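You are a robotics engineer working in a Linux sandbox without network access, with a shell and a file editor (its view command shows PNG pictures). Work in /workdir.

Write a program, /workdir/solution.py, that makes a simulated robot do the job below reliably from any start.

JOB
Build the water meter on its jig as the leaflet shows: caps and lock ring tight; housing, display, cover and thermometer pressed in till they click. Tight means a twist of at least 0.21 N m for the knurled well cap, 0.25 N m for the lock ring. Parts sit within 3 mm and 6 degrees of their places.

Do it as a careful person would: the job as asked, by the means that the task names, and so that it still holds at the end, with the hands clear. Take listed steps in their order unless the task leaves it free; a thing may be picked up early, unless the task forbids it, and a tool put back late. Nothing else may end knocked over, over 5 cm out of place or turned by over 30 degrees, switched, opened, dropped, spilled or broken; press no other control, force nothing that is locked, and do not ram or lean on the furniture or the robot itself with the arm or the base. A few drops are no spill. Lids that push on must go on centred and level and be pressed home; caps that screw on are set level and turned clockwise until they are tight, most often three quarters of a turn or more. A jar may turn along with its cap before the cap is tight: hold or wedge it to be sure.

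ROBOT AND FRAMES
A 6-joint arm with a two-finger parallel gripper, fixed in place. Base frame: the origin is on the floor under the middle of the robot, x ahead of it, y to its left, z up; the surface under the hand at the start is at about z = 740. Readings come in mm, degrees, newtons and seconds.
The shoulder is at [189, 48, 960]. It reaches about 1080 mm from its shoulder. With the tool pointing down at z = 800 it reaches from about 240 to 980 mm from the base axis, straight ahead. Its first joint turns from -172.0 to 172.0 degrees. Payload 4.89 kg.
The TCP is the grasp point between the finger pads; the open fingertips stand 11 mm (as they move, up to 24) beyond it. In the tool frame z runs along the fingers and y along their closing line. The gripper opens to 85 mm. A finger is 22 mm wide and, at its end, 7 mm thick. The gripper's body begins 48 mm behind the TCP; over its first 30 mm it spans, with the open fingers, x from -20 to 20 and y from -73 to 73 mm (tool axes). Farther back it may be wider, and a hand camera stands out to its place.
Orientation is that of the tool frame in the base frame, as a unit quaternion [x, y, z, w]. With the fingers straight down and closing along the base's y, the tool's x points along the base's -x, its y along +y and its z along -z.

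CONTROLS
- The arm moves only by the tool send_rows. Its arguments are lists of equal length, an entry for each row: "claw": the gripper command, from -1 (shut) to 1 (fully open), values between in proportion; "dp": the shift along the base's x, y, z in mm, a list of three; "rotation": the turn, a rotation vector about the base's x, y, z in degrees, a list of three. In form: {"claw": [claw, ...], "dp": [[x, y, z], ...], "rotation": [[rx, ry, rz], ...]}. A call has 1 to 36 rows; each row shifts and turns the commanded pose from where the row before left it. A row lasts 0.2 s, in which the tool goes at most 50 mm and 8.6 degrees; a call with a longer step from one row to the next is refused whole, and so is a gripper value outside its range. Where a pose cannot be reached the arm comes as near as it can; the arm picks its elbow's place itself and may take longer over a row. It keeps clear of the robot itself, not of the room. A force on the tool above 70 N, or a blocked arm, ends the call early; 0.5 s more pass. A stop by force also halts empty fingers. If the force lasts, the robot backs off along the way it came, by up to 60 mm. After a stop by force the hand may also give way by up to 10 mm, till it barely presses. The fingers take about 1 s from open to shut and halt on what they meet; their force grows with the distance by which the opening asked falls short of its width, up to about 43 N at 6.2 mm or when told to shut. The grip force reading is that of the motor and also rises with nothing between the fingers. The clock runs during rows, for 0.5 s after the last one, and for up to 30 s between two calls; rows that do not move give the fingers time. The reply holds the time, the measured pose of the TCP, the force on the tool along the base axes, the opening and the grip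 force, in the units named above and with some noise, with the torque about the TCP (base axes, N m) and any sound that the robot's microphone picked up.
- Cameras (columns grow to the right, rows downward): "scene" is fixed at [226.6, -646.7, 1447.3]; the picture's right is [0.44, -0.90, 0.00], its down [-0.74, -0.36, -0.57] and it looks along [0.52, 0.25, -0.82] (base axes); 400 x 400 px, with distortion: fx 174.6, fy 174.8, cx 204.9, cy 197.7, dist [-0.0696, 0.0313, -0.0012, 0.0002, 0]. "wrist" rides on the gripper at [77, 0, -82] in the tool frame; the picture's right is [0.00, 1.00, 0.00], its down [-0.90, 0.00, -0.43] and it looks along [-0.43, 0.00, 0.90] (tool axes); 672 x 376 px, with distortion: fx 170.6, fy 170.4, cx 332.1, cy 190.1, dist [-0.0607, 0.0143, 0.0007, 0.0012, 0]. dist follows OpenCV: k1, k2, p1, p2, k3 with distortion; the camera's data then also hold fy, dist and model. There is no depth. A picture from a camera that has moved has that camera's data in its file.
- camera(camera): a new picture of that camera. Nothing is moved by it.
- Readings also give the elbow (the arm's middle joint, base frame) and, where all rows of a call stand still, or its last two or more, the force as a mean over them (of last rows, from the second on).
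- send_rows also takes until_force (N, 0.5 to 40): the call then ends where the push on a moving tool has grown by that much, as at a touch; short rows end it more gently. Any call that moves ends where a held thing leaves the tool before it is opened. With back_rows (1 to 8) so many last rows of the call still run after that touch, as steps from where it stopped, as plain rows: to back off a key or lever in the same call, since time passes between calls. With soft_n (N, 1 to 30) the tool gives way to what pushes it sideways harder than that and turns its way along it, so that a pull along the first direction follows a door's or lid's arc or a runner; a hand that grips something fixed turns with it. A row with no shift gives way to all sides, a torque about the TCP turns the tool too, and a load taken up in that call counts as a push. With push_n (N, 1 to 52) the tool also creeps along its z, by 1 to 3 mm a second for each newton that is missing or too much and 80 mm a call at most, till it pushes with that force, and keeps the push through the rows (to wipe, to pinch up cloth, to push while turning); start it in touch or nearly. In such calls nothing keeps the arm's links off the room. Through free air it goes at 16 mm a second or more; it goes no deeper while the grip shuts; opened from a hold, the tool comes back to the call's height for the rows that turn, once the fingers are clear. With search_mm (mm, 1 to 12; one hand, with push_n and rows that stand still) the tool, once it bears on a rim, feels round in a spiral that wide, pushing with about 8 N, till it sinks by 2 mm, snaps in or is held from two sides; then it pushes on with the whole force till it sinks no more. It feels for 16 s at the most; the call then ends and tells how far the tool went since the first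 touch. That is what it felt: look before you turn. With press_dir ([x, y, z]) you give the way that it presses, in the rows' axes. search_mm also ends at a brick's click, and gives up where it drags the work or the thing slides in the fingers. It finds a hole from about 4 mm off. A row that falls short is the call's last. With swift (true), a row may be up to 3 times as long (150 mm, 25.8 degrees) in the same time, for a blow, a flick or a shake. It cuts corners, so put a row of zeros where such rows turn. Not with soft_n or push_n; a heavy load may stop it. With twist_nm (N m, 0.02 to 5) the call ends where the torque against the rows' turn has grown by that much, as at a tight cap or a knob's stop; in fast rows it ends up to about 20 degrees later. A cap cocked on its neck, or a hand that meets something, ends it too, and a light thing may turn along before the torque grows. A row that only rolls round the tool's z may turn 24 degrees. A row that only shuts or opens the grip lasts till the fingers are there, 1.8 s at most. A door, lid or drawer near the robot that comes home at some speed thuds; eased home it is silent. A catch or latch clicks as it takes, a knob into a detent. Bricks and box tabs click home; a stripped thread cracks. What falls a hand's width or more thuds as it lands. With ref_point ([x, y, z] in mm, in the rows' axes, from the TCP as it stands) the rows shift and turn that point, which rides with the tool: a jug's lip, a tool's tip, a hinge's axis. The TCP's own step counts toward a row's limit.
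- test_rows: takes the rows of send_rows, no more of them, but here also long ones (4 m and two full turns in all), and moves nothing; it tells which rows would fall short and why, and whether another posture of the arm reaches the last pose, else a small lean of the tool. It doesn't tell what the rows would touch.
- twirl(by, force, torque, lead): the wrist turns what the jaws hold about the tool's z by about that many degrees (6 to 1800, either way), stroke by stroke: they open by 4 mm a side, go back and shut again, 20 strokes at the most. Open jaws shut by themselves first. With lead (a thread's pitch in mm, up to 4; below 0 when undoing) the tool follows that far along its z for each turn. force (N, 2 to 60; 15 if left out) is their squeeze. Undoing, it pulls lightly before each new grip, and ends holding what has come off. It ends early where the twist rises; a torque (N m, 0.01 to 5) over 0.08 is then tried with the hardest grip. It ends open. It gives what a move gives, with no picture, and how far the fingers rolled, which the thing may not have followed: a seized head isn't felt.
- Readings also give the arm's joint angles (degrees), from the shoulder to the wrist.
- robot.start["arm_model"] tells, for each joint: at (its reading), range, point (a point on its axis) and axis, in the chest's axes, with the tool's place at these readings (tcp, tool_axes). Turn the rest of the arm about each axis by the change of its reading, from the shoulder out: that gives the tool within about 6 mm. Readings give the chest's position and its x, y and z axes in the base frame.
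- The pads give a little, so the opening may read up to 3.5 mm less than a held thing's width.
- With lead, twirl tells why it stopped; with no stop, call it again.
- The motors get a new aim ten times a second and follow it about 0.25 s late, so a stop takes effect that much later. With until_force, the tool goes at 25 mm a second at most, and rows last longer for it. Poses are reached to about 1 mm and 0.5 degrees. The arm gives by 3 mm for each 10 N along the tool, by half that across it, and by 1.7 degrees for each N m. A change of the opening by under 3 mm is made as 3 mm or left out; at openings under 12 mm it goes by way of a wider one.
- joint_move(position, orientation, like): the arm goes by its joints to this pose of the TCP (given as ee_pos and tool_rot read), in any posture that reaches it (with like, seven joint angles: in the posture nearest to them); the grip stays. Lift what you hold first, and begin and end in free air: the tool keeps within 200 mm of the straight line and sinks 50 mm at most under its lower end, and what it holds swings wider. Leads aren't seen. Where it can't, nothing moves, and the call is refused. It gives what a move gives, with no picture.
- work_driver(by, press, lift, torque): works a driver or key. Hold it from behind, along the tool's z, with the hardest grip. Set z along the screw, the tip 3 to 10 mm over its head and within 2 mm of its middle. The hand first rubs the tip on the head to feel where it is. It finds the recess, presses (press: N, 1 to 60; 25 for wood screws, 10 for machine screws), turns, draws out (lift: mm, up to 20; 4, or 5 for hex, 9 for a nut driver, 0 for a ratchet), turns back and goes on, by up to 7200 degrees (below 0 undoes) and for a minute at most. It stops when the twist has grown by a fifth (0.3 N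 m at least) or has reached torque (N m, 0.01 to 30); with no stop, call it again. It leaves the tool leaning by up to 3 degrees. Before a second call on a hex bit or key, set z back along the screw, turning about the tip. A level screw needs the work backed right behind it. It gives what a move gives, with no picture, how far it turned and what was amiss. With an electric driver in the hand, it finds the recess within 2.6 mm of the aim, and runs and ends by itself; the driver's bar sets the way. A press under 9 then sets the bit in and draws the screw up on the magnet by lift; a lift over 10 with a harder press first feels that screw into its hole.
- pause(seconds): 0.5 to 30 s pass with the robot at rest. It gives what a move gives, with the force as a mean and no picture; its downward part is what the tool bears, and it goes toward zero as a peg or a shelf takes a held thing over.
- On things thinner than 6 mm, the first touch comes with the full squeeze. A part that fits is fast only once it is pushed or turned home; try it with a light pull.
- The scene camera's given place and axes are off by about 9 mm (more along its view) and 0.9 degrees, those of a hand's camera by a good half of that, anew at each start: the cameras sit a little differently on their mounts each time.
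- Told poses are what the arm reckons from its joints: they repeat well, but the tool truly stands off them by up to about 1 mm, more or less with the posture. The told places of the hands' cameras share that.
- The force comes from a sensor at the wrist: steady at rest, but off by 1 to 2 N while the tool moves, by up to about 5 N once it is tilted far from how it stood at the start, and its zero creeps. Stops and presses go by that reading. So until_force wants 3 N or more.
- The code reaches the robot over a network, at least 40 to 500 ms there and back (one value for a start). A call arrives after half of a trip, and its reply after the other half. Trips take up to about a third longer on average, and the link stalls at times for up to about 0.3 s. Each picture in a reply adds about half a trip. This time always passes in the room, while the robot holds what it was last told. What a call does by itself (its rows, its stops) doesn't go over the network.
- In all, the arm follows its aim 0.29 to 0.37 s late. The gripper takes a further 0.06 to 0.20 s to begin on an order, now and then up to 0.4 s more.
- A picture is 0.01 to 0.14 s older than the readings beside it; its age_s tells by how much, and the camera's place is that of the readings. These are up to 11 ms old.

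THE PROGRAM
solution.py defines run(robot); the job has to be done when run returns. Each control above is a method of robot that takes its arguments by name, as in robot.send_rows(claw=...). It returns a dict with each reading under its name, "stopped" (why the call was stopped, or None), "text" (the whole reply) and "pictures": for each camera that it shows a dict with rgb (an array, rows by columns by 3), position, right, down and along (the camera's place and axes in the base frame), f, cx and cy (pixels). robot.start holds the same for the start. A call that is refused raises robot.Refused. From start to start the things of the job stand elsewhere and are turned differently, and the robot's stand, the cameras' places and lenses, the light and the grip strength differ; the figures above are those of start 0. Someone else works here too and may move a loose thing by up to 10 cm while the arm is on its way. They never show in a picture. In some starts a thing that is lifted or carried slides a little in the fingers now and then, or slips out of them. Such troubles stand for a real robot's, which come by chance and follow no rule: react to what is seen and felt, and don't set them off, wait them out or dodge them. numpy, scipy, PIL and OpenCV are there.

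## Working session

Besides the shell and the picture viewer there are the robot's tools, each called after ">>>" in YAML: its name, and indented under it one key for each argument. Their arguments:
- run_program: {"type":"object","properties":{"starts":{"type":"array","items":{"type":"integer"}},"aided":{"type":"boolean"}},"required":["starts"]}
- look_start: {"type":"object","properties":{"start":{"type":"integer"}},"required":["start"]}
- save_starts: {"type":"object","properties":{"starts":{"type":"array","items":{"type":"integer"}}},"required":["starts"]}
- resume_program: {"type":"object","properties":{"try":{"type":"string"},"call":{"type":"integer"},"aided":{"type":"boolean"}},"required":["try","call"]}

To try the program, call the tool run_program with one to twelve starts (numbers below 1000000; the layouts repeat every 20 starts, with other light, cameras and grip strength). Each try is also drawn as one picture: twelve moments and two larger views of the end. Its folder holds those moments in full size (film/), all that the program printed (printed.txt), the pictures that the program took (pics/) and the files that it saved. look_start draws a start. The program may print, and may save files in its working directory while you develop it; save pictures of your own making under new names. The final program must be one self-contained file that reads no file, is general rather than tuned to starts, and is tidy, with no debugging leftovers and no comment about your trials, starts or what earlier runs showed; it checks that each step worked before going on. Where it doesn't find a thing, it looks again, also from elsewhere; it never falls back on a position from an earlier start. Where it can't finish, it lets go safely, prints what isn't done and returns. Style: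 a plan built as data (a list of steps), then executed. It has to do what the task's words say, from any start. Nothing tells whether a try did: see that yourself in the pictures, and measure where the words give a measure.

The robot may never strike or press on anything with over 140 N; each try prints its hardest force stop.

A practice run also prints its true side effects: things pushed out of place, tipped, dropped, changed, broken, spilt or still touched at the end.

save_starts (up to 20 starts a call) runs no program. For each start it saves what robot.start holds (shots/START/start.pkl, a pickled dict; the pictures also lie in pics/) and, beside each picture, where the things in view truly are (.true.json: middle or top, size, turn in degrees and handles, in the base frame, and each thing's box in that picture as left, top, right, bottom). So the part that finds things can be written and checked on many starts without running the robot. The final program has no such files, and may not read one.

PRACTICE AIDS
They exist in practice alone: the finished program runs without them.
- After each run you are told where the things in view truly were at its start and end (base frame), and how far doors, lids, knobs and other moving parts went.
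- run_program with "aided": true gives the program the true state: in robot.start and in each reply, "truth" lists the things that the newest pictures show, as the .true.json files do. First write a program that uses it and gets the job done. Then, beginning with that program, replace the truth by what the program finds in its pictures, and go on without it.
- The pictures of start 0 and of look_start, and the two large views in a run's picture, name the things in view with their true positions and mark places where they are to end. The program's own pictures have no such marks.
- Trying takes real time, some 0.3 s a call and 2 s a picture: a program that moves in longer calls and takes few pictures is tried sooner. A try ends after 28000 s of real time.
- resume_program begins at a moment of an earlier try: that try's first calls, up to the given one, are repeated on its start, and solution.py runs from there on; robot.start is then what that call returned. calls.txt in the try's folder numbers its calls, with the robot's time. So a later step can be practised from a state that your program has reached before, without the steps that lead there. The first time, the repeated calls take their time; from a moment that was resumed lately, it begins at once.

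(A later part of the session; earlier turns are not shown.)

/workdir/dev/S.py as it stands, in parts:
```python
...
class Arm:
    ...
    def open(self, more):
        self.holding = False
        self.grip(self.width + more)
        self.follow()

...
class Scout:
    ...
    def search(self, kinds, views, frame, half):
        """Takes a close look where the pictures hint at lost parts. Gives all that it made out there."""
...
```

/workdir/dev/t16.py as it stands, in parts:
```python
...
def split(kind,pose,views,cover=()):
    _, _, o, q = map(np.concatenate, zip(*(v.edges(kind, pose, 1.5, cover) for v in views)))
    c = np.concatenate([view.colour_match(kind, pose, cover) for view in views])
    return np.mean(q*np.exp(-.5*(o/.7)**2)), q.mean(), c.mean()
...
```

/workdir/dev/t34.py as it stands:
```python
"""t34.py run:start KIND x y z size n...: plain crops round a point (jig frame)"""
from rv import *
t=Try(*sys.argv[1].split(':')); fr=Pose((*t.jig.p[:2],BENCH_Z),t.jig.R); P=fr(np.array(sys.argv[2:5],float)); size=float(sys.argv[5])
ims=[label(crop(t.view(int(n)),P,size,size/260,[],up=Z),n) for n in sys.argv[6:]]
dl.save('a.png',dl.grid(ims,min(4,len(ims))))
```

```bash
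cd /workdir/dev; cat > st3.py <<'EOF'
"""first-touch heights and click forces per kind"""
import sys,glob,re,collections
H=collections.defaultdict(list)
for r in sys.argv[1:]:
  for d in sorted(glob.glob(f'/workdir/runs/{int(r):03d}_start*')):
    kind=None; ins=False; cur=None
    for l in open(d+'/trace.txt',errors='ignore'):
        s=l.strip()
        if s.startswith('=='): kind=s.split(' real')[0][3:]
        if s=='insert': ins=True; cur=None
        if s.startswith('height') and ins: cur=[s.split()[1]]; H[kind].append(cur); ins=False
        if s in('check','park','screw') : cur=None
        if cur is not None and s.startswith('#') and 'push_n' in s:
            if 'soft' in s: cur.append('s')
            elif 'search' in s: cur.append('S')
            elif 'heard' in s: cur.append('/'+s.split('heard: ')[1][0]+re.search(r'push_n=(\d+)',s)[1])
for k,v in H.items(): print(k[-9:],' '.join(''.join(c) for c in v))
EOF
python3 st3.py 17 19 | grep -v "^ *$" | cut -c1-260; f() { awk "/== $2/{c++} c==${4:-1}" ../runs/019_start$1/trace.txt | cut -c1-150 | grep -v "^ *#[0-9]* t.* [0-9]*r \[.*w 8[45]" | head -$3; }; f 156 display 8 | tail -n 4;  f 156 display 90 | tail -n 29 | grep -v "r \["
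```

```text
 strainer -0.5 -0.6 24.8sS -0.5 -0.3 -0.3 -0.3 -0.6 -0.4 0.0 -0.6 -0.6 24.5sS -0.3 -0.0 -0.3 -0.6 -0.7
cartridge 24.3s -0.7 -0.6 -0.4 -0.3 -0.2 0.3 -0.3 -0.4 4.9s -0.2 -0.3 -0.2 -0.4 -0.7 24.7s 0.5 2.9s
 well cap 5.8 6.0 5.7 5.4 5.9 5.7 5.5 6.1 6.1 5.7 5.8 5.7 5.8 5.7 7.2 5.6 5.8 5.6 6.3 7.3 6.0 5.5 5.5 18.8sSs 18.7sSs 19.0sSs 5.6 5.6 5.9 5.8 5.8 19.0sSs 18.9sSs 19.0sSs 18.8sSs 18.8sSs 18.8sSs 5.7 5.9 8.6 5.7 5.8 5.9
g chamber 0.0 -0.1 -0.2 0.2 0.0 0.0 0.0 25.7sS 0.2 25.8sS 26.2sS -0.4 25.5sS -0.1 25.5sS -0.2
impeller -0.4 -0.2 31.4sS -0.2 -0.2 -0.4 -0.2 -0.3 -0.2 -0.1 -0.4 -0.6 -0.4 31.6sS -0.4 -0.7
bowl seal -0.4 -0.4 -0.4 -0.7 -0.2 -0.5 -0.4 -0.3 -0.4 7.6s -0.6 -0.4 -0.5 -0.6 -0.8 -0.4
ve magnet -0.3 -0.5 -0.6 -0.4 -0.6 -0.3 -0.3 -0.1 -0.6 -0.2 -0.2 -0.3 -0.1 -0.3 -0.4 -0.1
ling bell -0.4 -0.4 -0.1 -0.5 -0.1 -0.6 -0.1 -0.6 -0.5 -0.3 -0.2 -0.2 -0.2 -0.3 1.4 -0.5
lock ring 6.7 6.0 6.2 6.0 6.2 5.9 6.0 6.0 6.2 7.6s 5.9 6.5 6.1 6.1 5.8 6.2
ield ring -0.5 -0.3 6.8s -0.3 -0.6 -0.4 -0.5 -0.3 -0.3 -0.3 -0.3 0.8 -0.5 15.8s 14.9sS -0.5
d housing 1.2/s28 1.2/s25 1.4/s28 1.2/s33 1.4/s22 1.1/s34 1.4/s33 11.4sS/s27 1.0/s33 1.5/s34 3.2s/s21 1.5/s32 1.1/s28 1.3/s33 11.6sS/s22 1.6/s33
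hium cell 0.3 10.8sS 0.0 10.8s -0.1 0.2 0.3 11.7s 10.2s 11.5sS 10.6s 0.1 0.2 0.1 10.6s -0.0 10.6s 10.8sS 11.3sS 10.4s 11.0s -0.1 -0.1 0.3 0.2 0.2 10.8s 10.6s 11.4s 10.4s -0.2
uit board 5.9s -0.2 -0.2 -0.1 -0.2 -0.3 0.3 -0.1 0.3 -0.2 4.8s -0.1 0.1 9.7sS -0.5
lay block 7.8/s29 7.3/s27 8.4/s27 8.1/s21 8.4/s28 7.8/s28 7.9/s28 7.8/s21 7.8/s23 7.8/s21 7.6/s20 7.0/s22 8.7/p33/s1 10.4sSs/s33 7.5 7.5/s33
ermometer 1.2/s22 -0.6 10.9s/s29 1.4/s13 0.6/s23 7.9s/s27 -0.1/s22 7.5s/s21 0.8/s15 0.7/s27 0.4/s34 2.1/s14 0.3/s14
ead cover 1.4/s22 1.3/s14 1.4/s13 1.6/s21 16.4sS/s22 1.1/s22 16.3s/s13 1.7/s22 1.4/s13 1.4/s19 1.1/s22 1.2/s22 1.3/s21
  #340 t826.5 2r [ 275.9 -165.9   61.2] F [0.4 0.9 0.3] Tz -0.03 w 44.1 q -92 
  #341 pic TRUE [ 276.2 -165.6][ 4. 21.] y148 t0
  hover <display block 0.71 [ 275.7 -165.9    4. ] y148 t0.0> moved [-0.3 -0.1 -0. ] print 0.231
  #342 t828.4 2r [ 276.1 -165.8   46.1] F [0.3 0.3 0. ] Tz -0.02 w 44.1 q -93 
   #381 pic TRUE [ 1.9 -0.1][119. 141.] y0 t6
  slide? 2.9 held [-0.3  0.  29.9]
  #382 t914.8 12r push_n=5.9 soft_n=1 [ -0.    0.4 152.6] F [ 1.1 -0.2  5.3] Tz -0.03 w 30.0 q 86 
  allow_for_slide
   #383 pic TRUE [ 1.9 -0.1][118. 140.] y0 t6
  slide? 1.6 held [-0.3  0.  29.9]
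  #384 t923.2 12r push_n=7.9 search_mm=4 [ -1.6  -1.7 153. ] F [ 2.5 -0.1  2.4] Tz -0.05 w 30.0 q 87 STOP row 12: it sank and bears again, or is held 
  allow_for_slide
   #385 pic TRUE [ 0.5 -1.5][118. 140.] y0 t6
  slide? 2.0 held [-0.3  0.  29.9]
  #386 t927.0 12r push_n=5.9 soft_n=1 [ -1.5  -1.2 152.4] F [1.3 0.9 5. ] Tz -0.05 w 30.0 q 87 
 click
  #388 t931.2 8r push_n=13.9 [ -1.3  -1.3 152. ] F [ 1.1  0.1 12.6] Tz -0.04 w 30.0 q 87 
  #389 t933.7 8r push_n=21.9 [ -0.7  -1.2 150.3] F [-2.7  1.  21. ] Tz -0.06 w 30.0 q 87 
  #390 t936.2 8r push_n=27.9 [ -0.9  -1.2 147.1] F [-0.8  3.4 27.2] Tz -0.07 w 30.0 q 87 
  #391 t938.7 8r push_n=33.9 [ -1.2  -1.  144.9] F [-0.6  4.1 31.8] Tz -0.07 w 30.0 q 87  heard: snap
  #392 t941.2 8r push_n=1.9 [ -0.9  -1.2 145.2] F [ 3.1 -2.   0.6] Tz -0.05 w 30.0 q 87 
 check
  #395 pic TRUE [ 1.2 -0.8][114. 131.] y0 t0
  sight_in_seat -> <display block 0.69 [ -0.8  -0.7 114.2] y-0 t0.2>
== plug-in thermometer real 3787 cpu 110 rss 254
 plan -> c17.7 g9.6 w14 [lean13 yaw-68 +5]->[lean15 yaw-70 +14] False lying
 pick
  #398 pic TRUE [332.1  88.2][ 0. 14.] y-158 t90
```

```bash
cd /workdir/dev; python3 t34.py 19:157 92.8 -75 11 110 440 442 445 447; f() { awk "/== $2/{c++} c==${4:-1}" ../runs/019_start$1/trace.txt | cut -c1-150 | grep -v "^ *#[0-9]* t.* [0-9]*r \[.*w 8[45]" ; }; f 157 meter | awk '/assign>0.22/{p=1} p' | grep -v "r \[.* w 31" | head -28
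```

```text
  assign>0.22 board:0.31
      <meter circuit board 0.31 [ 93.8 -73.1   8.8] y100 t7.8>
      <meter circuit board 0.28 [ 93.6 -72.9   2.8] y100 t5.6>
      <meter circuit board 0.28 [ 94.1 -73.2   9.1] y100 t5.5>
 plan -> c1.0 g0.0 w16.8 [lean8 yaw10 +14]->[lean0 yaw90 +14] False seat
 pick
  #524 pic TRUE [ 92.8 -75. ][ 0. 25.] y100 t17
  hover <meter circuit board 0.33 [ 94.6 -75.5   8.3] y100 t9.7> moved [-2.3  1.1 -0.6]
 plan -> c1.1 g0.0 w16.8 [lean10 yaw10 +14]->[lean0 yaw90 +14] False seat
 pick
  #528 pic TRUE [ 92.8 -75. ][ 0. 25.] y100 t17
  hover <meter circuit board 0.38 [ 94.1 -75.3   7.9] y100 t12.2> moved [ 0.5  0.2 -0.3]
  #530 t1429.0 4r until_force=5 [ 96.6 -80.4  36.2] F [1.1 1.8 0.7] Tz -0.05 w 31.2 q -25 
  #531 t1431.3 3r [ 96.6 -80.4  36.3] F [1.  1.8 0.5] Tz -0.05 w 16.8 q -25 
 insert
  lower
   #532 t1433.2 4r [ 96.4 -80.9 133.6] F [0.8 1.8 0.1] Tz -0.06 w 16.8 q -25 
   #533 t1436.7 13r [ -1.    0.6 160.4] F [ 0.8  1.1 -0.2] Tz 0.02 w 16.8 q -89 
   #534 t1438.0 2r [ -1.    0.4 156.2] F [0.7 1.8 0.5] Tz 0.04 w 16.8 q -89 
   #535 t1439.6 8r until_force=4 [ -1.    0.2 150. ] F [1.1 2.1 0.3] Tz 0.04 w 16.8 q -89 STOP row 4: the force on the tool changed by as much as 
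  height 9.7
  allow_for_slide
   #536 pic TRUE [-1.9 -0.1][117. 134.] y-180 t5
  slide? 9.7 held [ 0.6  0.  28.9]
  #537 t1443.5 12r push_n=6.5 soft_n=1 [ -1.2   0.1 149.8] F [1.4 1.6 6.7] Tz 0.06 w 16.8 q -89 
  allow_for_slide
   #538 pic TRUE [-1.9 -0.1][117. 134.] y-180 t5
  slide? 9.5 held [ 0.6  0.  28.9]
```

View /workdir/dev/a.png

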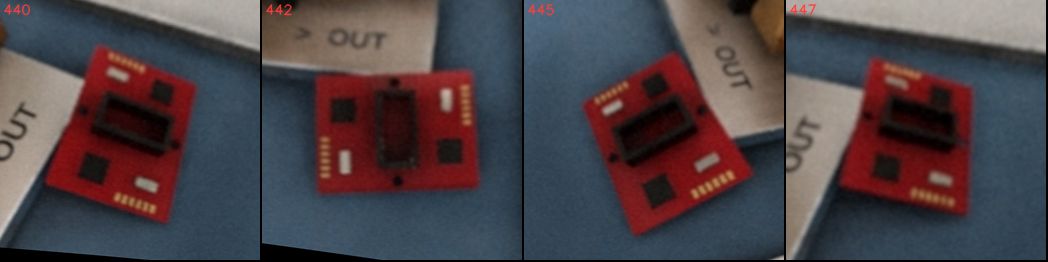

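```bash
cd /workdir/dev; f() { awk "/== $2/{c++} c==${4:-1}" ../runs/019_start$1/trace.txt | cut -c1-170 | grep -v "^ *#[0-9]* t.* [0-9]*r \[.*w 8[45]" ; }; f 157 meter | awk '/#538/{p=1} p' | head -12 | tail -n +3; echo; f 157 display | grep -a "TRUE\|!!\|heard\|sight\|height\|click" | head -14 | cut -c1-130; echo; grep -a "assign>.* strainer\|<mesh\|!!" ../runs/019_start144/trace.txt | head -16;  awk '/== plug/{c++} c==1' ../runs/019_start145/trace.txt | grep -a "!!\|assign>.*:\|plan\|TRUE" | uniq -f1 | cut -c1-120 | head -30
```

```text
  #539 t1449.0 12r push_n=8.5 search_mm=4 [  0.2  -1.5 140.3] F [1.3 1.9 1.1] Tz 0.03 w 16.8 q -89 STOP row 12: it sank and bears again, or is held from tw stopped in row
 #540 t1450.7 3r [  0.2  -1.4 140.3] F [0.8 2.1 0.2] Tz 0.03 w 31.2 q -89 
 check
  #541 t1452.2 3r [  0.2  -1.6 185.3] F [ 1.1  1.8 -0.4] Tz 0.0 w 31.2 q -89 
  #542 pic TRUE [-0.5 -1.5][111. 122.] y-180 t0
  sight_in_seat -> <meter circuit board 0.40 [  1.5  -1.3 111.1] y-0 t1.0>
== display block real 4717 cpu 315 rss 285
 plan -> c1.7 g0.0 w29.9 [lean0 yaw-17 +14]->[lean0 yaw90 +10] False seat
 pick
  #543 t1458.6 15r [ 254.6 -156.8   85. ] F [ 1.1  1.9 -0.1] Tz 0.02 w 44.1 q -21 

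  #545 pic TRUE [ 252.6 -157. ][ 4. 21.] y-107 t0
  height 7.5
 click
  !! the arm was stopped (stopped in row 3: the held thing left the tool; the commanded pose is now the measured one)
 click
  #579 pic TRUE [ -9.  -15.6][116. 143.] y-3 t159
  sight_in_seat -> <display block 0.07 [ -0.    0.1 123. ] y178 t0.9>
   #581 pic TRUE [ -9.  -15.6][116. 143.] y-3 t159
   #583 pic TRUE [ -9.  -15.6][116. 143.] y-3 t159
   #585 pic TRUE [ -9.  -15.6][116. 143.] y-3 t159
  sight_in_seat -> <display block 0.11 [  1.2  -0.3 120.6] y177 t4.8>
  !! it does not sit right
 click
  #595 pic TRUE [ -8.3 -16.3][116. 142.] y-4 t160

      <mesh strainer 0.13 [387.1  39.6   4. ] y0 t0.0>
      <mesh strainer 0.13 [423.7  17.    4. ] y-0 t0.0>
      <mesh strainer 0.08 [429.6  -1.    4. ] y0 t0.0>
      <mesh strainer 0.22 [-226.2   74.4   -0. ] y0 t0.0>
      <mesh strainer 0.18 [-237.8   34.7    4. ] y0 t0.0>
      <mesh strainer 0.13 [387.1  39.6   4. ] y0 t0.0>
      <mesh strainer 0.22 [-226.2   74.4   -0. ] y0 t0.0>
      <mesh strainer 0.18 [-237.8   34.7    4. ] y0 t0.0>
      <mesh strainer 0.16 [328.1  34.1   4. ] y-0 t0.0>
      <mesh strainer 0.33 [397.8  44.2  11.5] y-24 t90.0>
      <mesh strainer 0.32 [280.9  40.7  11.5] y-23 t90.0>
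      <mesh strainer 0.32 [430.3  -9.3  11.5] y-23 t90.0>
       <mesh strainer 0.22 [278.5 232.    0. ] y-0 t0.0>
       <mesh strainer 0.18 [278.9 211.2   0. ] y-0 t0.0>
       <mesh strainer 0.12 [264.  231.6   0. ] y-0 t0.0>
       <mesh strainer 0.22 [278.5 232.    0. ] y-0 t0.0>
 plan -> c15.1 g7.3 w14 [lean30 yaw-77 +14]->[lean60 yaw60 +14] False seat
   !! it slipped out of the fingers
 assign>0.38 thermometer:0.52
 plan -> c15.1 g7.3 w14 [lean30 yaw-75 +14]->[lean60 yaw60 +14] False seat
 plan -> c2.1 g2.0 w58 [lean0 yaw10 +14]->[lean0 yaw-0 +14] False seat
  #415 pic TRUE [368.9  29.2][ 4. 44.] y10 t0
   !! it slipped out of the fingers
  #422 pic TRUE [266.4  18.6][ 4. 44.] y10 t0
  assign>0.50 cover:0.66
 plan -> c2.0 g2.0 w58 [lean0 yaw10 +14]->[lean0 yaw-0 +14] False seat
  #434 pic TRUE [266.4  18.6][ 4. 44.] y10 t0
   #442 pic TRUE [-0.9  0.1][112. 153.] y0 t0
  #449 pic TRUE [-0.9  0.1][ 96. 136.] y0 t0
```

```bash
cd /workdir; ls dev dev/src; wc -l dev/src/*.py
```

```text
dev:
S.py
__pycache__
a.png
b.png
ba.py
bench_test.py
build.sh
c.png
cal.pkl
cal_20.pk
cal_40.pk
cal_60.pk
close.pkl
col.pkl
collect.py
dl.py
e1.py
e2.py
e3.py
e4.py
e5.py
e6.py
ed.py
leaf0.png
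leaf1.png
leaf2.png
meas.py
mock.py
o1.txt
o2.txt
p1.py
p2.py
p3.py
p4.py
p5.py
p6.py
p7.py
p8.py
p9.py
pics.py
rb.py
rv.py
s.png
scene_0.pk
scene_1.pk
scene_11.pk
scene_12.pk
scene_13.pk
scene_14.pk
scene_15.pk
scene_17.pk
scene_19.pk
scene_3.pk
scene_4.pk
scene_5.pk
scene_7.pk
scene_8.pk
sheet.py
src
src_ctx2
src_ctx4
st1.py
st2.py
st3.py
t1.py
t10.py
t11.py
t12.py
t13.py
t14.py
t15.py
t16.py
t17.py
t18.py
t19.py
t2.py
t20.py
t21.py
t22.py
t23.py
t24.py
t25.py
t26.py
t27.py
t28.py
t29.py
t3.py
t30.py
t31.py
t32.py
t33.py
t34.py
t35.py
t4.py
t5.py
t6.py
t7.py
t8.py
t9.py
tr.py
tune.py
tv.sh
vt.py
w0.png
w1.png
x1.py
xp.py

dev/src:
a_geometry.py
b_models.py
c_vision.py
d_scene.py
e_arm.py
f_grasps.py
g_fitter.py
h_plan.py
  234 dev/src/a_geometry.py
  164 dev/src/b_models.py
  259 dev/src/c_vision.py
  308 dev/src/d_scene.py
  125 dev/src/e_arm.py
  111 dev/src/f_grasps.py
  405 dev/src/g_fitter.py
   41 dev/src/h_plan.py
 1647 total
```

```bash
cd /workdir/dev/src; cat a_geometry.py b_models.py
```

```text
"""Builds the water meter on its jig, step by step as the leaflet shows.

Every thing is a model of a few cylinders and boxes. The models are fitted to the edges in
the wrist camera's pictures, which gives the camera's true mount, the place of each part, how
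it lies in the fingers and whether it sits. Units are mm, degrees and newtons.
"""
from contextlib import suppress
from dataclasses import dataclass, field
from functools import cached_property, lru_cache
from itertools import islice, product
from typing import NamedTuple

import cv2
import numpy as np
from scipy.ndimage import maximum_filter
from scipy.spatial.transform import Rotation

X, Y, Z = np.eye(3)
BENCH_Z = 740.0
BENCH_HALF = (540, 320)
WORKING_DEPTH = 190         # the hand stays this far behind the bench's middle at most, clear of the wall


class Trouble(Exception):
    """A step did not work out."""


class OutOfReach(Trouble):
    """The arm cannot take a pose."""


class Lost(Trouble):
    """A part is not to be found."""


# ---------------------------------------------------------------- poses and shapes

def unit(v):
    return v / (np.linalg.norm(v, axis=-1, keepdims=True) + 1e-12)


def wrap(angle, period=360):
    return (angle + period / 2) % period - period / 2


def heading(v):
    return np.degrees(np.arctan2(v[1], v[0]))


def turn(vector):
    return Rotation.from_rotvec(vector, degrees=True).as_matrix()


def turn_of(matrix):
    return Rotation.from_matrix(matrix).as_rotvec(degrees=True)


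def angle_between(a, b):
    return np.degrees(np.arccos(np.clip(unit(a) @ unit(b), -1, 1)))


class Pose:
    """A place p and an orientation R; calling it maps points into the parent frame."""

    def __init__(self, p=(0, 0, 0), R=None, yaw=0):
        self.p = np.array(p, float)
        self.R = turn(Z * yaw) if R is None else R

    def __call__(self, points):
        return np.asarray(points) @ self.R.T + self.p

    def __matmul__(self, other):
        return Pose(self(other.p), self.R @ other.R)

    def __sub__(self, shift):
        return Pose(self.p - shift, self.R)

    def __add__(self, shift):
        return Pose(self.p + shift, self.R)

    @cached_property
    def inverse(self):
        return Pose(-self.p @ self.R, self.R.T)

    @property
    def yaw(self):
        return heading(self.R[:, 0])

    @property
    def tilt(self):
        return angle_between(self.R[:, 2], Z)

    def turned(self, vector, about):
        return Pose(about + turn(vector) @ (self.p - about), turn(vector) @ self.R)


class Solid(NamedTuple):
    """An upright cylinder (half = radius) or box (half = half sides), perhaps hollow.

    Paints name the colours of its top and its side. `edges` tells which of its edges show
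    well: t(op), b(ottom), s(ides), the h(ole's rim) and its rim u(nderneath).
    """
    half: tuple
    z: tuple
    top: str = ""
    side: str = ""
    edges: str = "tbsh"
    hole: tuple = ()
    at: tuple = (0, 0)


@lru_cache(maxsize=None)
def loop(half, step):
    """Points round a circle or rectangle, with their outward normals."""
    if len(half) == 1:
        a = np.linspace(0, 2 * np.pi, max(12, int(2 * np.pi * half[0] / step)), endpoint=False)
        normals = np.c_[np.cos(a), np.sin(a), 0 * a]
        return normals * half[0], normals
    points, normals = [], []
    for k, sign in product((0, 1), (-1, 1)):
        for s in spaced(-half[1 - k], half[1 - k], step):
            normals.append(sign * (X, Y)[k])
            points.append(normals[-1] * half[k] + s * (Y, X)[k])
    return np.array(points), np.array(normals)


def spaced(low, high, step):
    count = max(1, round((high - low) / step))
    return low + (np.arange(count) + 0.5) * (high - low) / count


def inside(half, xy):
    if len(half) == 1:
        return np.linalg.norm(xy, axis=-1) < half[0]
    return (np.abs(xy) < half).all(-1)


def slab(start, way, low, high):
    way = np.where(np.abs(way) < 1e-9, 1e-9, way)
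    a, b = (low - start) / way, (high - start) / way
    return np.minimum(a, b), np.maximum(a, b)


def passage(half, start, way):
    """Where rays enter and leave an endless upright cylinder or box."""
    if len(half) == 2:
        enter, leave = slab(start, way, -np.array(half), np.array(half))
        return enter.max(1), leave.min(1)
    a, b = (way * way).sum(1) + 1e-12, (start * way).sum(1)
    root = np.sqrt(np.maximum(b * b - a * ((start * start).sum(1) - half[0] ** 2), 0))
    return (-b - root) / a, (-b + root) / a


def hidden(solids, points, eye):
    """Which points the solids hide from the eye."""
    way = unit(eye - points)
    result = np.zeros(len(points), bool)
    for solid in solids:
        start = points[:, :2] - solid.at
        enter, leave = passage(solid.half, start, way[:, :2])
        low, high = slab(points[:, 2], way[:, 2], *solid.z)
        enter, leave = np.maximum(np.maximum(enter, low), 0), np.minimum(leave, high)
        depth = leave - enter
        if solid.hole:
            hole_in, hole_out = passage(solid.hole, start, way[:, :2])
            depth -= np.maximum(np.minimum(leave, hole_out) - np.maximum(enter, hole_in), 0)
        result |= depth > 0.3
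    return result


def outline(solids, eye, step):
    """Points on the edges that the eye sees, with the edges' directions."""
    points, ways = [], []
    for solid in solids:
        middle = np.array([*solid.at, 0])
        for key, half, z in (("t", solid.half, solid.z[1]), ("b", solid.half, solid.z[0]),
                             ("h", solid.hole, solid.z[1]), ("u", solid.hole, solid.z[0])):
            if half and key in solid.edges:
                rim, normals = loop(half, step)
                points.append(rim + middle + Z * z)
                ways.append(normals[:, (1, 0, 2)] * (-1, 1, 0))
        if "s" not in solid.edges:
            continue
        if len(solid.half) == 2:
            feet = np.array(list(product((-1, 1), (-1, 1), (0,)))) * (*solid.half, 0)
        else:
            to_eye = (eye - middle)[:2]
            spread = np.arccos(min(1, solid.half[0] / (np.linalg.norm(to_eye) + 1e-9)))
            a = np.arctan2(to_eye[1], to_eye[0]) + np.array([-spread, spread])
            feet = np.c_[np.cos(a), np.sin(a), 0 * a] * solid.half[0]
        steep = np.linalg.norm(unit(eye - middle)[:2])
        if steep > 0.2:
            for z in spaced(*solid.z, step / steep):
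                points.append(feet + middle + Z * z)
                ways.append(np.tile(Z, (len(feet), 1)))
    points, ways = np.vstack(points), np.vstack(ways)
    seen = ~hidden(solids, points, eye)
    return points[seen], ways[seen]


@lru_cache(maxsize=None)
def skin(solids, step):
    """Points on the tops and sides of solids, with their normals and paints."""
    points, normals, paints = [], [], []
    for solid in solids:
        middle = np.array([*solid.at, 0])
        rim, outward = loop(solid.half, step)
        for z in spaced(*solid.z, step):
            points.append(rim + middle + Z * z)
            normals.append(outward)
            paints += [solid.side] * len(rim)
        inner = solid.hole[0] if solid.hole else 0
        for inset in spaced(0, min(solid.half) - min(solid.hole or (inner,)), step):
            ring = loop(tuple(h - inset for h in solid.half), step)[0]
            points.append(ring + middle + Z * solid.z[1])
            normals.append(np.tile(Z, (len(ring), 1)))
            paints += [solid.top] * len(ring)
    return np.vstack(points), np.vstack(normals), np.array(paints)


def distance(solids, points):
    """How far each point lies outside the solids (negative within)."""
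    result = np.full(points.shape[:-1], np.inf)
    for solid in solids:
        xy = points[..., :2] - solid.at
        if len(solid.half) == 1:
            sideways = np.linalg.norm(xy, axis=-1, keepdims=True) - solid.half[0]
        else:
            sideways = np.abs(xy) - solid.half
        upward = np.abs(points[..., 2:] - np.mean(solid.z)) - (solid.z[1] - solid.z[0]) / 2
        gap = np.concatenate([sideways, upward], -1)
        result = np.minimum(result, np.linalg.norm(np.maximum(gap, 0), axis=-1) + np.minimum(gap.max(-1), 0))
    return result


# ---------------------------------------------------------------- the things

class Hold(NamedTuple):
    """Where the pads can take a part: how high over its foot, and how wide it is there.

    They close along the part's y, unless `turn` turns the hand away from that.
    """
    level: float
    width: float
    turn: tuple = (0, 0, 0)


ALONG_X, ENDWISE = (0, 0, -90), (90, 0, 0)
ON_SIDE, ON_END, UPSIDE_DOWN = (0, 90, 0), (90, 0, 0), (180, 0, 0)


@dataclass(frozen=True)
class Kind:
    """A kind of thing: its solids (origin under its middle), the first being its telltale top."""
    name: str
    solids: tuple
    holds: tuple = ()           # the best first
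    period: int = 0             # turn after which its shape is the same; 0 for a round thing
    marks: tuple = ()           # spots on its top that its print leaves brighter than their opposites
    slots: float = 0            # the height of dark slots round its wall, if they alone tell its ends apart
    stand: Solid = None         # what its tray has for it to stand on
    topples: tuple = (ON_SIDE, UPSIDE_DOWN)     # turns into the other ways in which it can rest
    stands: bool = True         # whether it stays upright on its foot

    @cached_property
    def height(self):
        return max(s.z[1] for s in self.solids)

    @cached_property
    def radius(self):
        return max(np.linalg.norm(s.half) + np.linalg.norm(s.at) for s in self.solids)

    @cached_property
    def bulk(self):
        """Its painted solids, but for the small ones."""
        sizes = {s: np.prod(s.half * 2) ** (1 / len(s.half)) * (s.z[1] - s.z[0]) for s in self.solids if s.side}
        return [solid for solid, size in sizes.items() if size > 0.35 * max(sizes.values())]

    @cached_property
    def yaws(self):
        """The turns in which to look for it."""
        return np.arange(0, self.period or 1, 5)

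    @cached_property
    def end_for_end(self):
        return Pose(Z * self.height, turn(UPSIDE_DOWN))

    def points(self, step=1.2):
        return skin(self.solids, step)[0]

    def resting(self, topple):
        """Its pose on level ground after that turn, with its middle over the origin."""
        pose = Pose(R=turn(topple))
        return pose - (*pose(Z * self.height / 2)[:2], pose(self.points())[:, 2].min())


def both(solid):
    return solid, solid._replace(at=tuple(-np.array(solid.at)))


JIG = Kind("meter body jig", (
    Solid((104.3, 49.5), (0, 13.8), "light", edges="t"),
    Solid((24.3,), (14, 62.3), "brass", "brass", "th", (21,)),
    *both(Solid((11,), (40, 52), edges="h", hole=(8.3,), at=(56, 0))),
    Solid((7.9,), (40, 56.2), edges="th", hole=(3.8,), at=(81, 0)),
    *both(Solid((4.7, 19.7), (14, 44.3), edges="t", at=(33, 0))),
    *both(Solid((13, 13), (14, 42), "brass", "brass", "", at=(56, 0))),
    *both(Solid((35, 12), (18, 40), "brass", edges="", at=(68, 0))),
), period=360)
WHITE_TRAY = Kind("head parts tray", (
    Solid((135, 130), (0, 11), edges="t", hole=(132, 127)),
    Solid((132, 127), (0, 4), "light", edges="")), period=180)
DARK_TRAY = Kind("wet parts tray", (
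    Solid((135, 130), (0, 11), edges="t", hole=(132, 127)),
    Solid((132, 127), (0, 4), "dark", edges="")), period=180)
HOLDER = Kind("thermometer holder", (Solid((7,), (0, 13), "grey", "grey", hole=(3.5,)),), topples=())
LEAFLET = Kind("leaflet", (Solid((212, 150), (-3, 0), "light", edges="t", at=(0, 150)),), period=360)
LEAFLET_LEAN = 63

STRAINER = Kind("mesh strainer", (Solid((7.5,), (0, 37.5), "grey", "grey"),),
                (Hold(32, 14.7), Hold(25, 14.7), Hold(15, 14.7), Hold(19, 37.5, ENDWISE)), topples=(ON_SIDE,))
CARTRIDGE = Kind("non-return cartridge", (
    Solid((7.4,), (26.5, 37.7), "blue", "blue"), Solid((7.4,), (0, 26.5), "", "grey", "bs")), STRAINER.holds)
CAP = Kind("knurled well cap", (
    Solid((15.1,), (0, 22.4), "brass", "brass"), Solid((15,), (0, 1), edges="u", hole=(12.85,))),
    (Hold(12, 30.6), Hold(17, 30.6), Hold(11.2, 22.4, ENDWISE)))
CHAMBER = Kind("measuring chamber", (Solid((19.4,), (0, 38), "light", "grey", "tbshu", (16.3,)),),
               (Hold(34.5, 38.4), Hold(22, 38.4), Hold(19, 38, ENDWISE)), slots=11)
IMPELLER = Kind("impeller", (
    Solid((5.9,), (0, 44.3), "orange", "orange", "ts"), Solid((3.5,), (44.3, 53.5), "orange", "orange", "ts"),
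    Solid((15,), (0, 20), edges="")), (Hold(39, 12), Hold(34, 12)), topples=((0, 105, 0),))
SEAL = Kind("bowl seal", (Solid((24.9,), (0, 5), "green", "green", hole=(20,)),), (Hold(5, 49.6),),
            stand=Solid((24,), (-10, 0)), topples=())
MAGNET = Kind("drive magnet", (Solid((9,), (0, 9), "dark", "dark", "tbshu", (4.6,)),),
              (Hold(5.5, 17.2), Hold(4.5, 17.2)), topples=(ON_SIDE,))
BELL = Kind("sealing bell", (
    Solid((13.3,), (12.5, 30.5), "grey", "grey", "tbs"), Solid((22,), (5, 12.5), "grey", "grey", "ts"),
    Solid((25,), (0, 5), "grey", "grey")),
    (Hold(19, 26.9), Hold(25, 26.9), Hold(2.5, 50)), topples=((0, 111, 0), UPSIDE_DOWN))
LOCK_RING = Kind("lock ring", (
    Solid((29.3,), (0, 24), "brass", "brass", hole=(22.5,)), Solid((29,), (0, 1), edges="u", hole=(26,))),
    (Hold(14, 58.4), Hold(20, 58.4), Hold(12, 24, ENDWISE)))
SHIELD = Kind("shield ring", (Solid((16.7,), (0, 12.3), "grey", "grey", "tbshu", (14.5,)),),
              (Hold(6, 33.4), Hold(10, 33.4)), topples=(ON_SIDE,))
HOUSING = Kind("head housing", (
    Solid((29, 39), (0, 16.2), "blue", "blue", hole=(26.5, 36.5)),
    Solid((26.5, 36.5), (0, 4), edges="h", hole=(17.5,)),
    *both(Solid((9.6,), (4, 15.5), "blue", edges="th", hole=(7.75,), at=(0, 27.5))),
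    *both(Solid((3.3,), (4, 31), "", "blue", "s", at=(21.5, 0))),
    *both(Solid((1.8,), (31, 38), edges="", at=(21.5, 0)))),
    (Hold(6, 58, ALONG_X), Hold(12, 58, ALONG_X), Hold(12, 78)), 180, topples=(ON_SIDE, ON_END))
CELL = Kind("lithium cell", (
    Solid((7.15,), (21.8, 23.2), "purple", "purple", "t", (2.6,)), Solid((7.15,), (16.1, 21.8), "", "grey", "bs"),
    Solid((7.15,), (1, 16.1), "", "purple", "bs"), Solid((2.6,), (0, 25), edges="")),
    (Hold(18.5, 14.3), Hold(21.5, 14.3), Hold(15, 14.3), Hold(9, 14.3), Hold(12, 24.5, ENDWISE)), topples=(ON_SIDE,))
BOARD = Kind("meter circuit board", (
    Solid((25.4, 34), (0, 2), "red", "red", "t"),
    Solid((16, 8.7), (2, 11), "dark", "dark", hole=(13.5, 5.9))),
    (Hold(8.5, 16.8),), 180, stand=Solid((25, 34), (-14, 0)), topples=())
DISPLAY = Kind("display block", (
    Solid((22, 15), (9, 17), "pale", "grey"), Solid((13, 5.5), (0, 9), "", "dark", "b"),
    Solid((18.8, 11), (17, 17.01), edges="t")),
    (Hold(10, 29.9), Hold(14, 29.9), Hold(13, 44, ALONG_X), Hold(10, 44, ALONG_X)),
    180, ((4.4, -1), (4.4, 0), (4.4, 1), (-9.7, 1.3)), topples=((37, 0, 0), ON_END, UPSIDE_DOWN))
COVER = Kind("head cover", (
    Solid((29, 39), (38, 40), "dark", "dark", "thu", (19.7, 12.8)), Solid((19.7, 12.8), (38.5, 39.5), edges=""),
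    Solid((29, 39), (0, 38), "", "dark", "bs", (26.5, 36.5))),
    (Hold(18, 58, ALONG_X), Hold(29, 58, ALONG_X), Hold(24, 78)),
    180, ((-12, 26), (-6, 26), (0, 26), (6, 26), (12, 26)), topples=(ON_SIDE, ON_END, UPSIDE_DOWN))
THERMOMETER = Kind("plug-in thermometer", (
    Solid((7,), (18.8, 37.5), "yellow", "yellow"), Solid((7,), (16, 18.8), "", "dark", "bs"),
    Solid((7,), (12.5, 16), "", "yellow", "bs"), Solid((2.7,), (0, 12.5), "", "grey", "s")),
    (Hold(28, 14), Hold(32, 14), Hold(23, 14), Hold(17, 14), Hold(5, 5.4), Hold(18.75, 37.5, ENDWISE)),
    stands=False)


def tip_depth(width):
    """How far the fingertips stand beyond the TCP; the linkage swings them out as they shut."""
    return 24.5 - 57 + np.sqrt(57 ** 2 - (width / 2 - 5.5) ** 2)


def hand_solids(width):
    """The gripper and its camera in the tool frame, whose z runs along the fingers."""
    tip, gap = tip_depth(width), width / 2
    return (*both(Solid((11, 3.5), (tip - 38, tip), at=(0, gap + 3.5))),
            *both(Solid((11, 7), (tip - 38, tip - 17), at=(0, gap + 7))),
            *both(Solid((19, 15), (tip - 75, tip - 38), at=(0, gap + 14))),
            Solid((20, gap + 31), (-80, -48)),
            Solid((47,), (-230, -70)),
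            Solid((25, 50), (-112, -68), at=(77, 0)))


@lru_cache(maxsize=None)
def hand_points(width):
    solids = hand_solids(width)
    tips = [(x, side * (width / 2 + y), tip_depth(width)) for x, side, y in product((-11, 11), (-1, 1), (0, 7))]
    return np.vstack([tips, skin(solids[:2], 2.5)[0], skin(solids[2:], 6)[0]])
```

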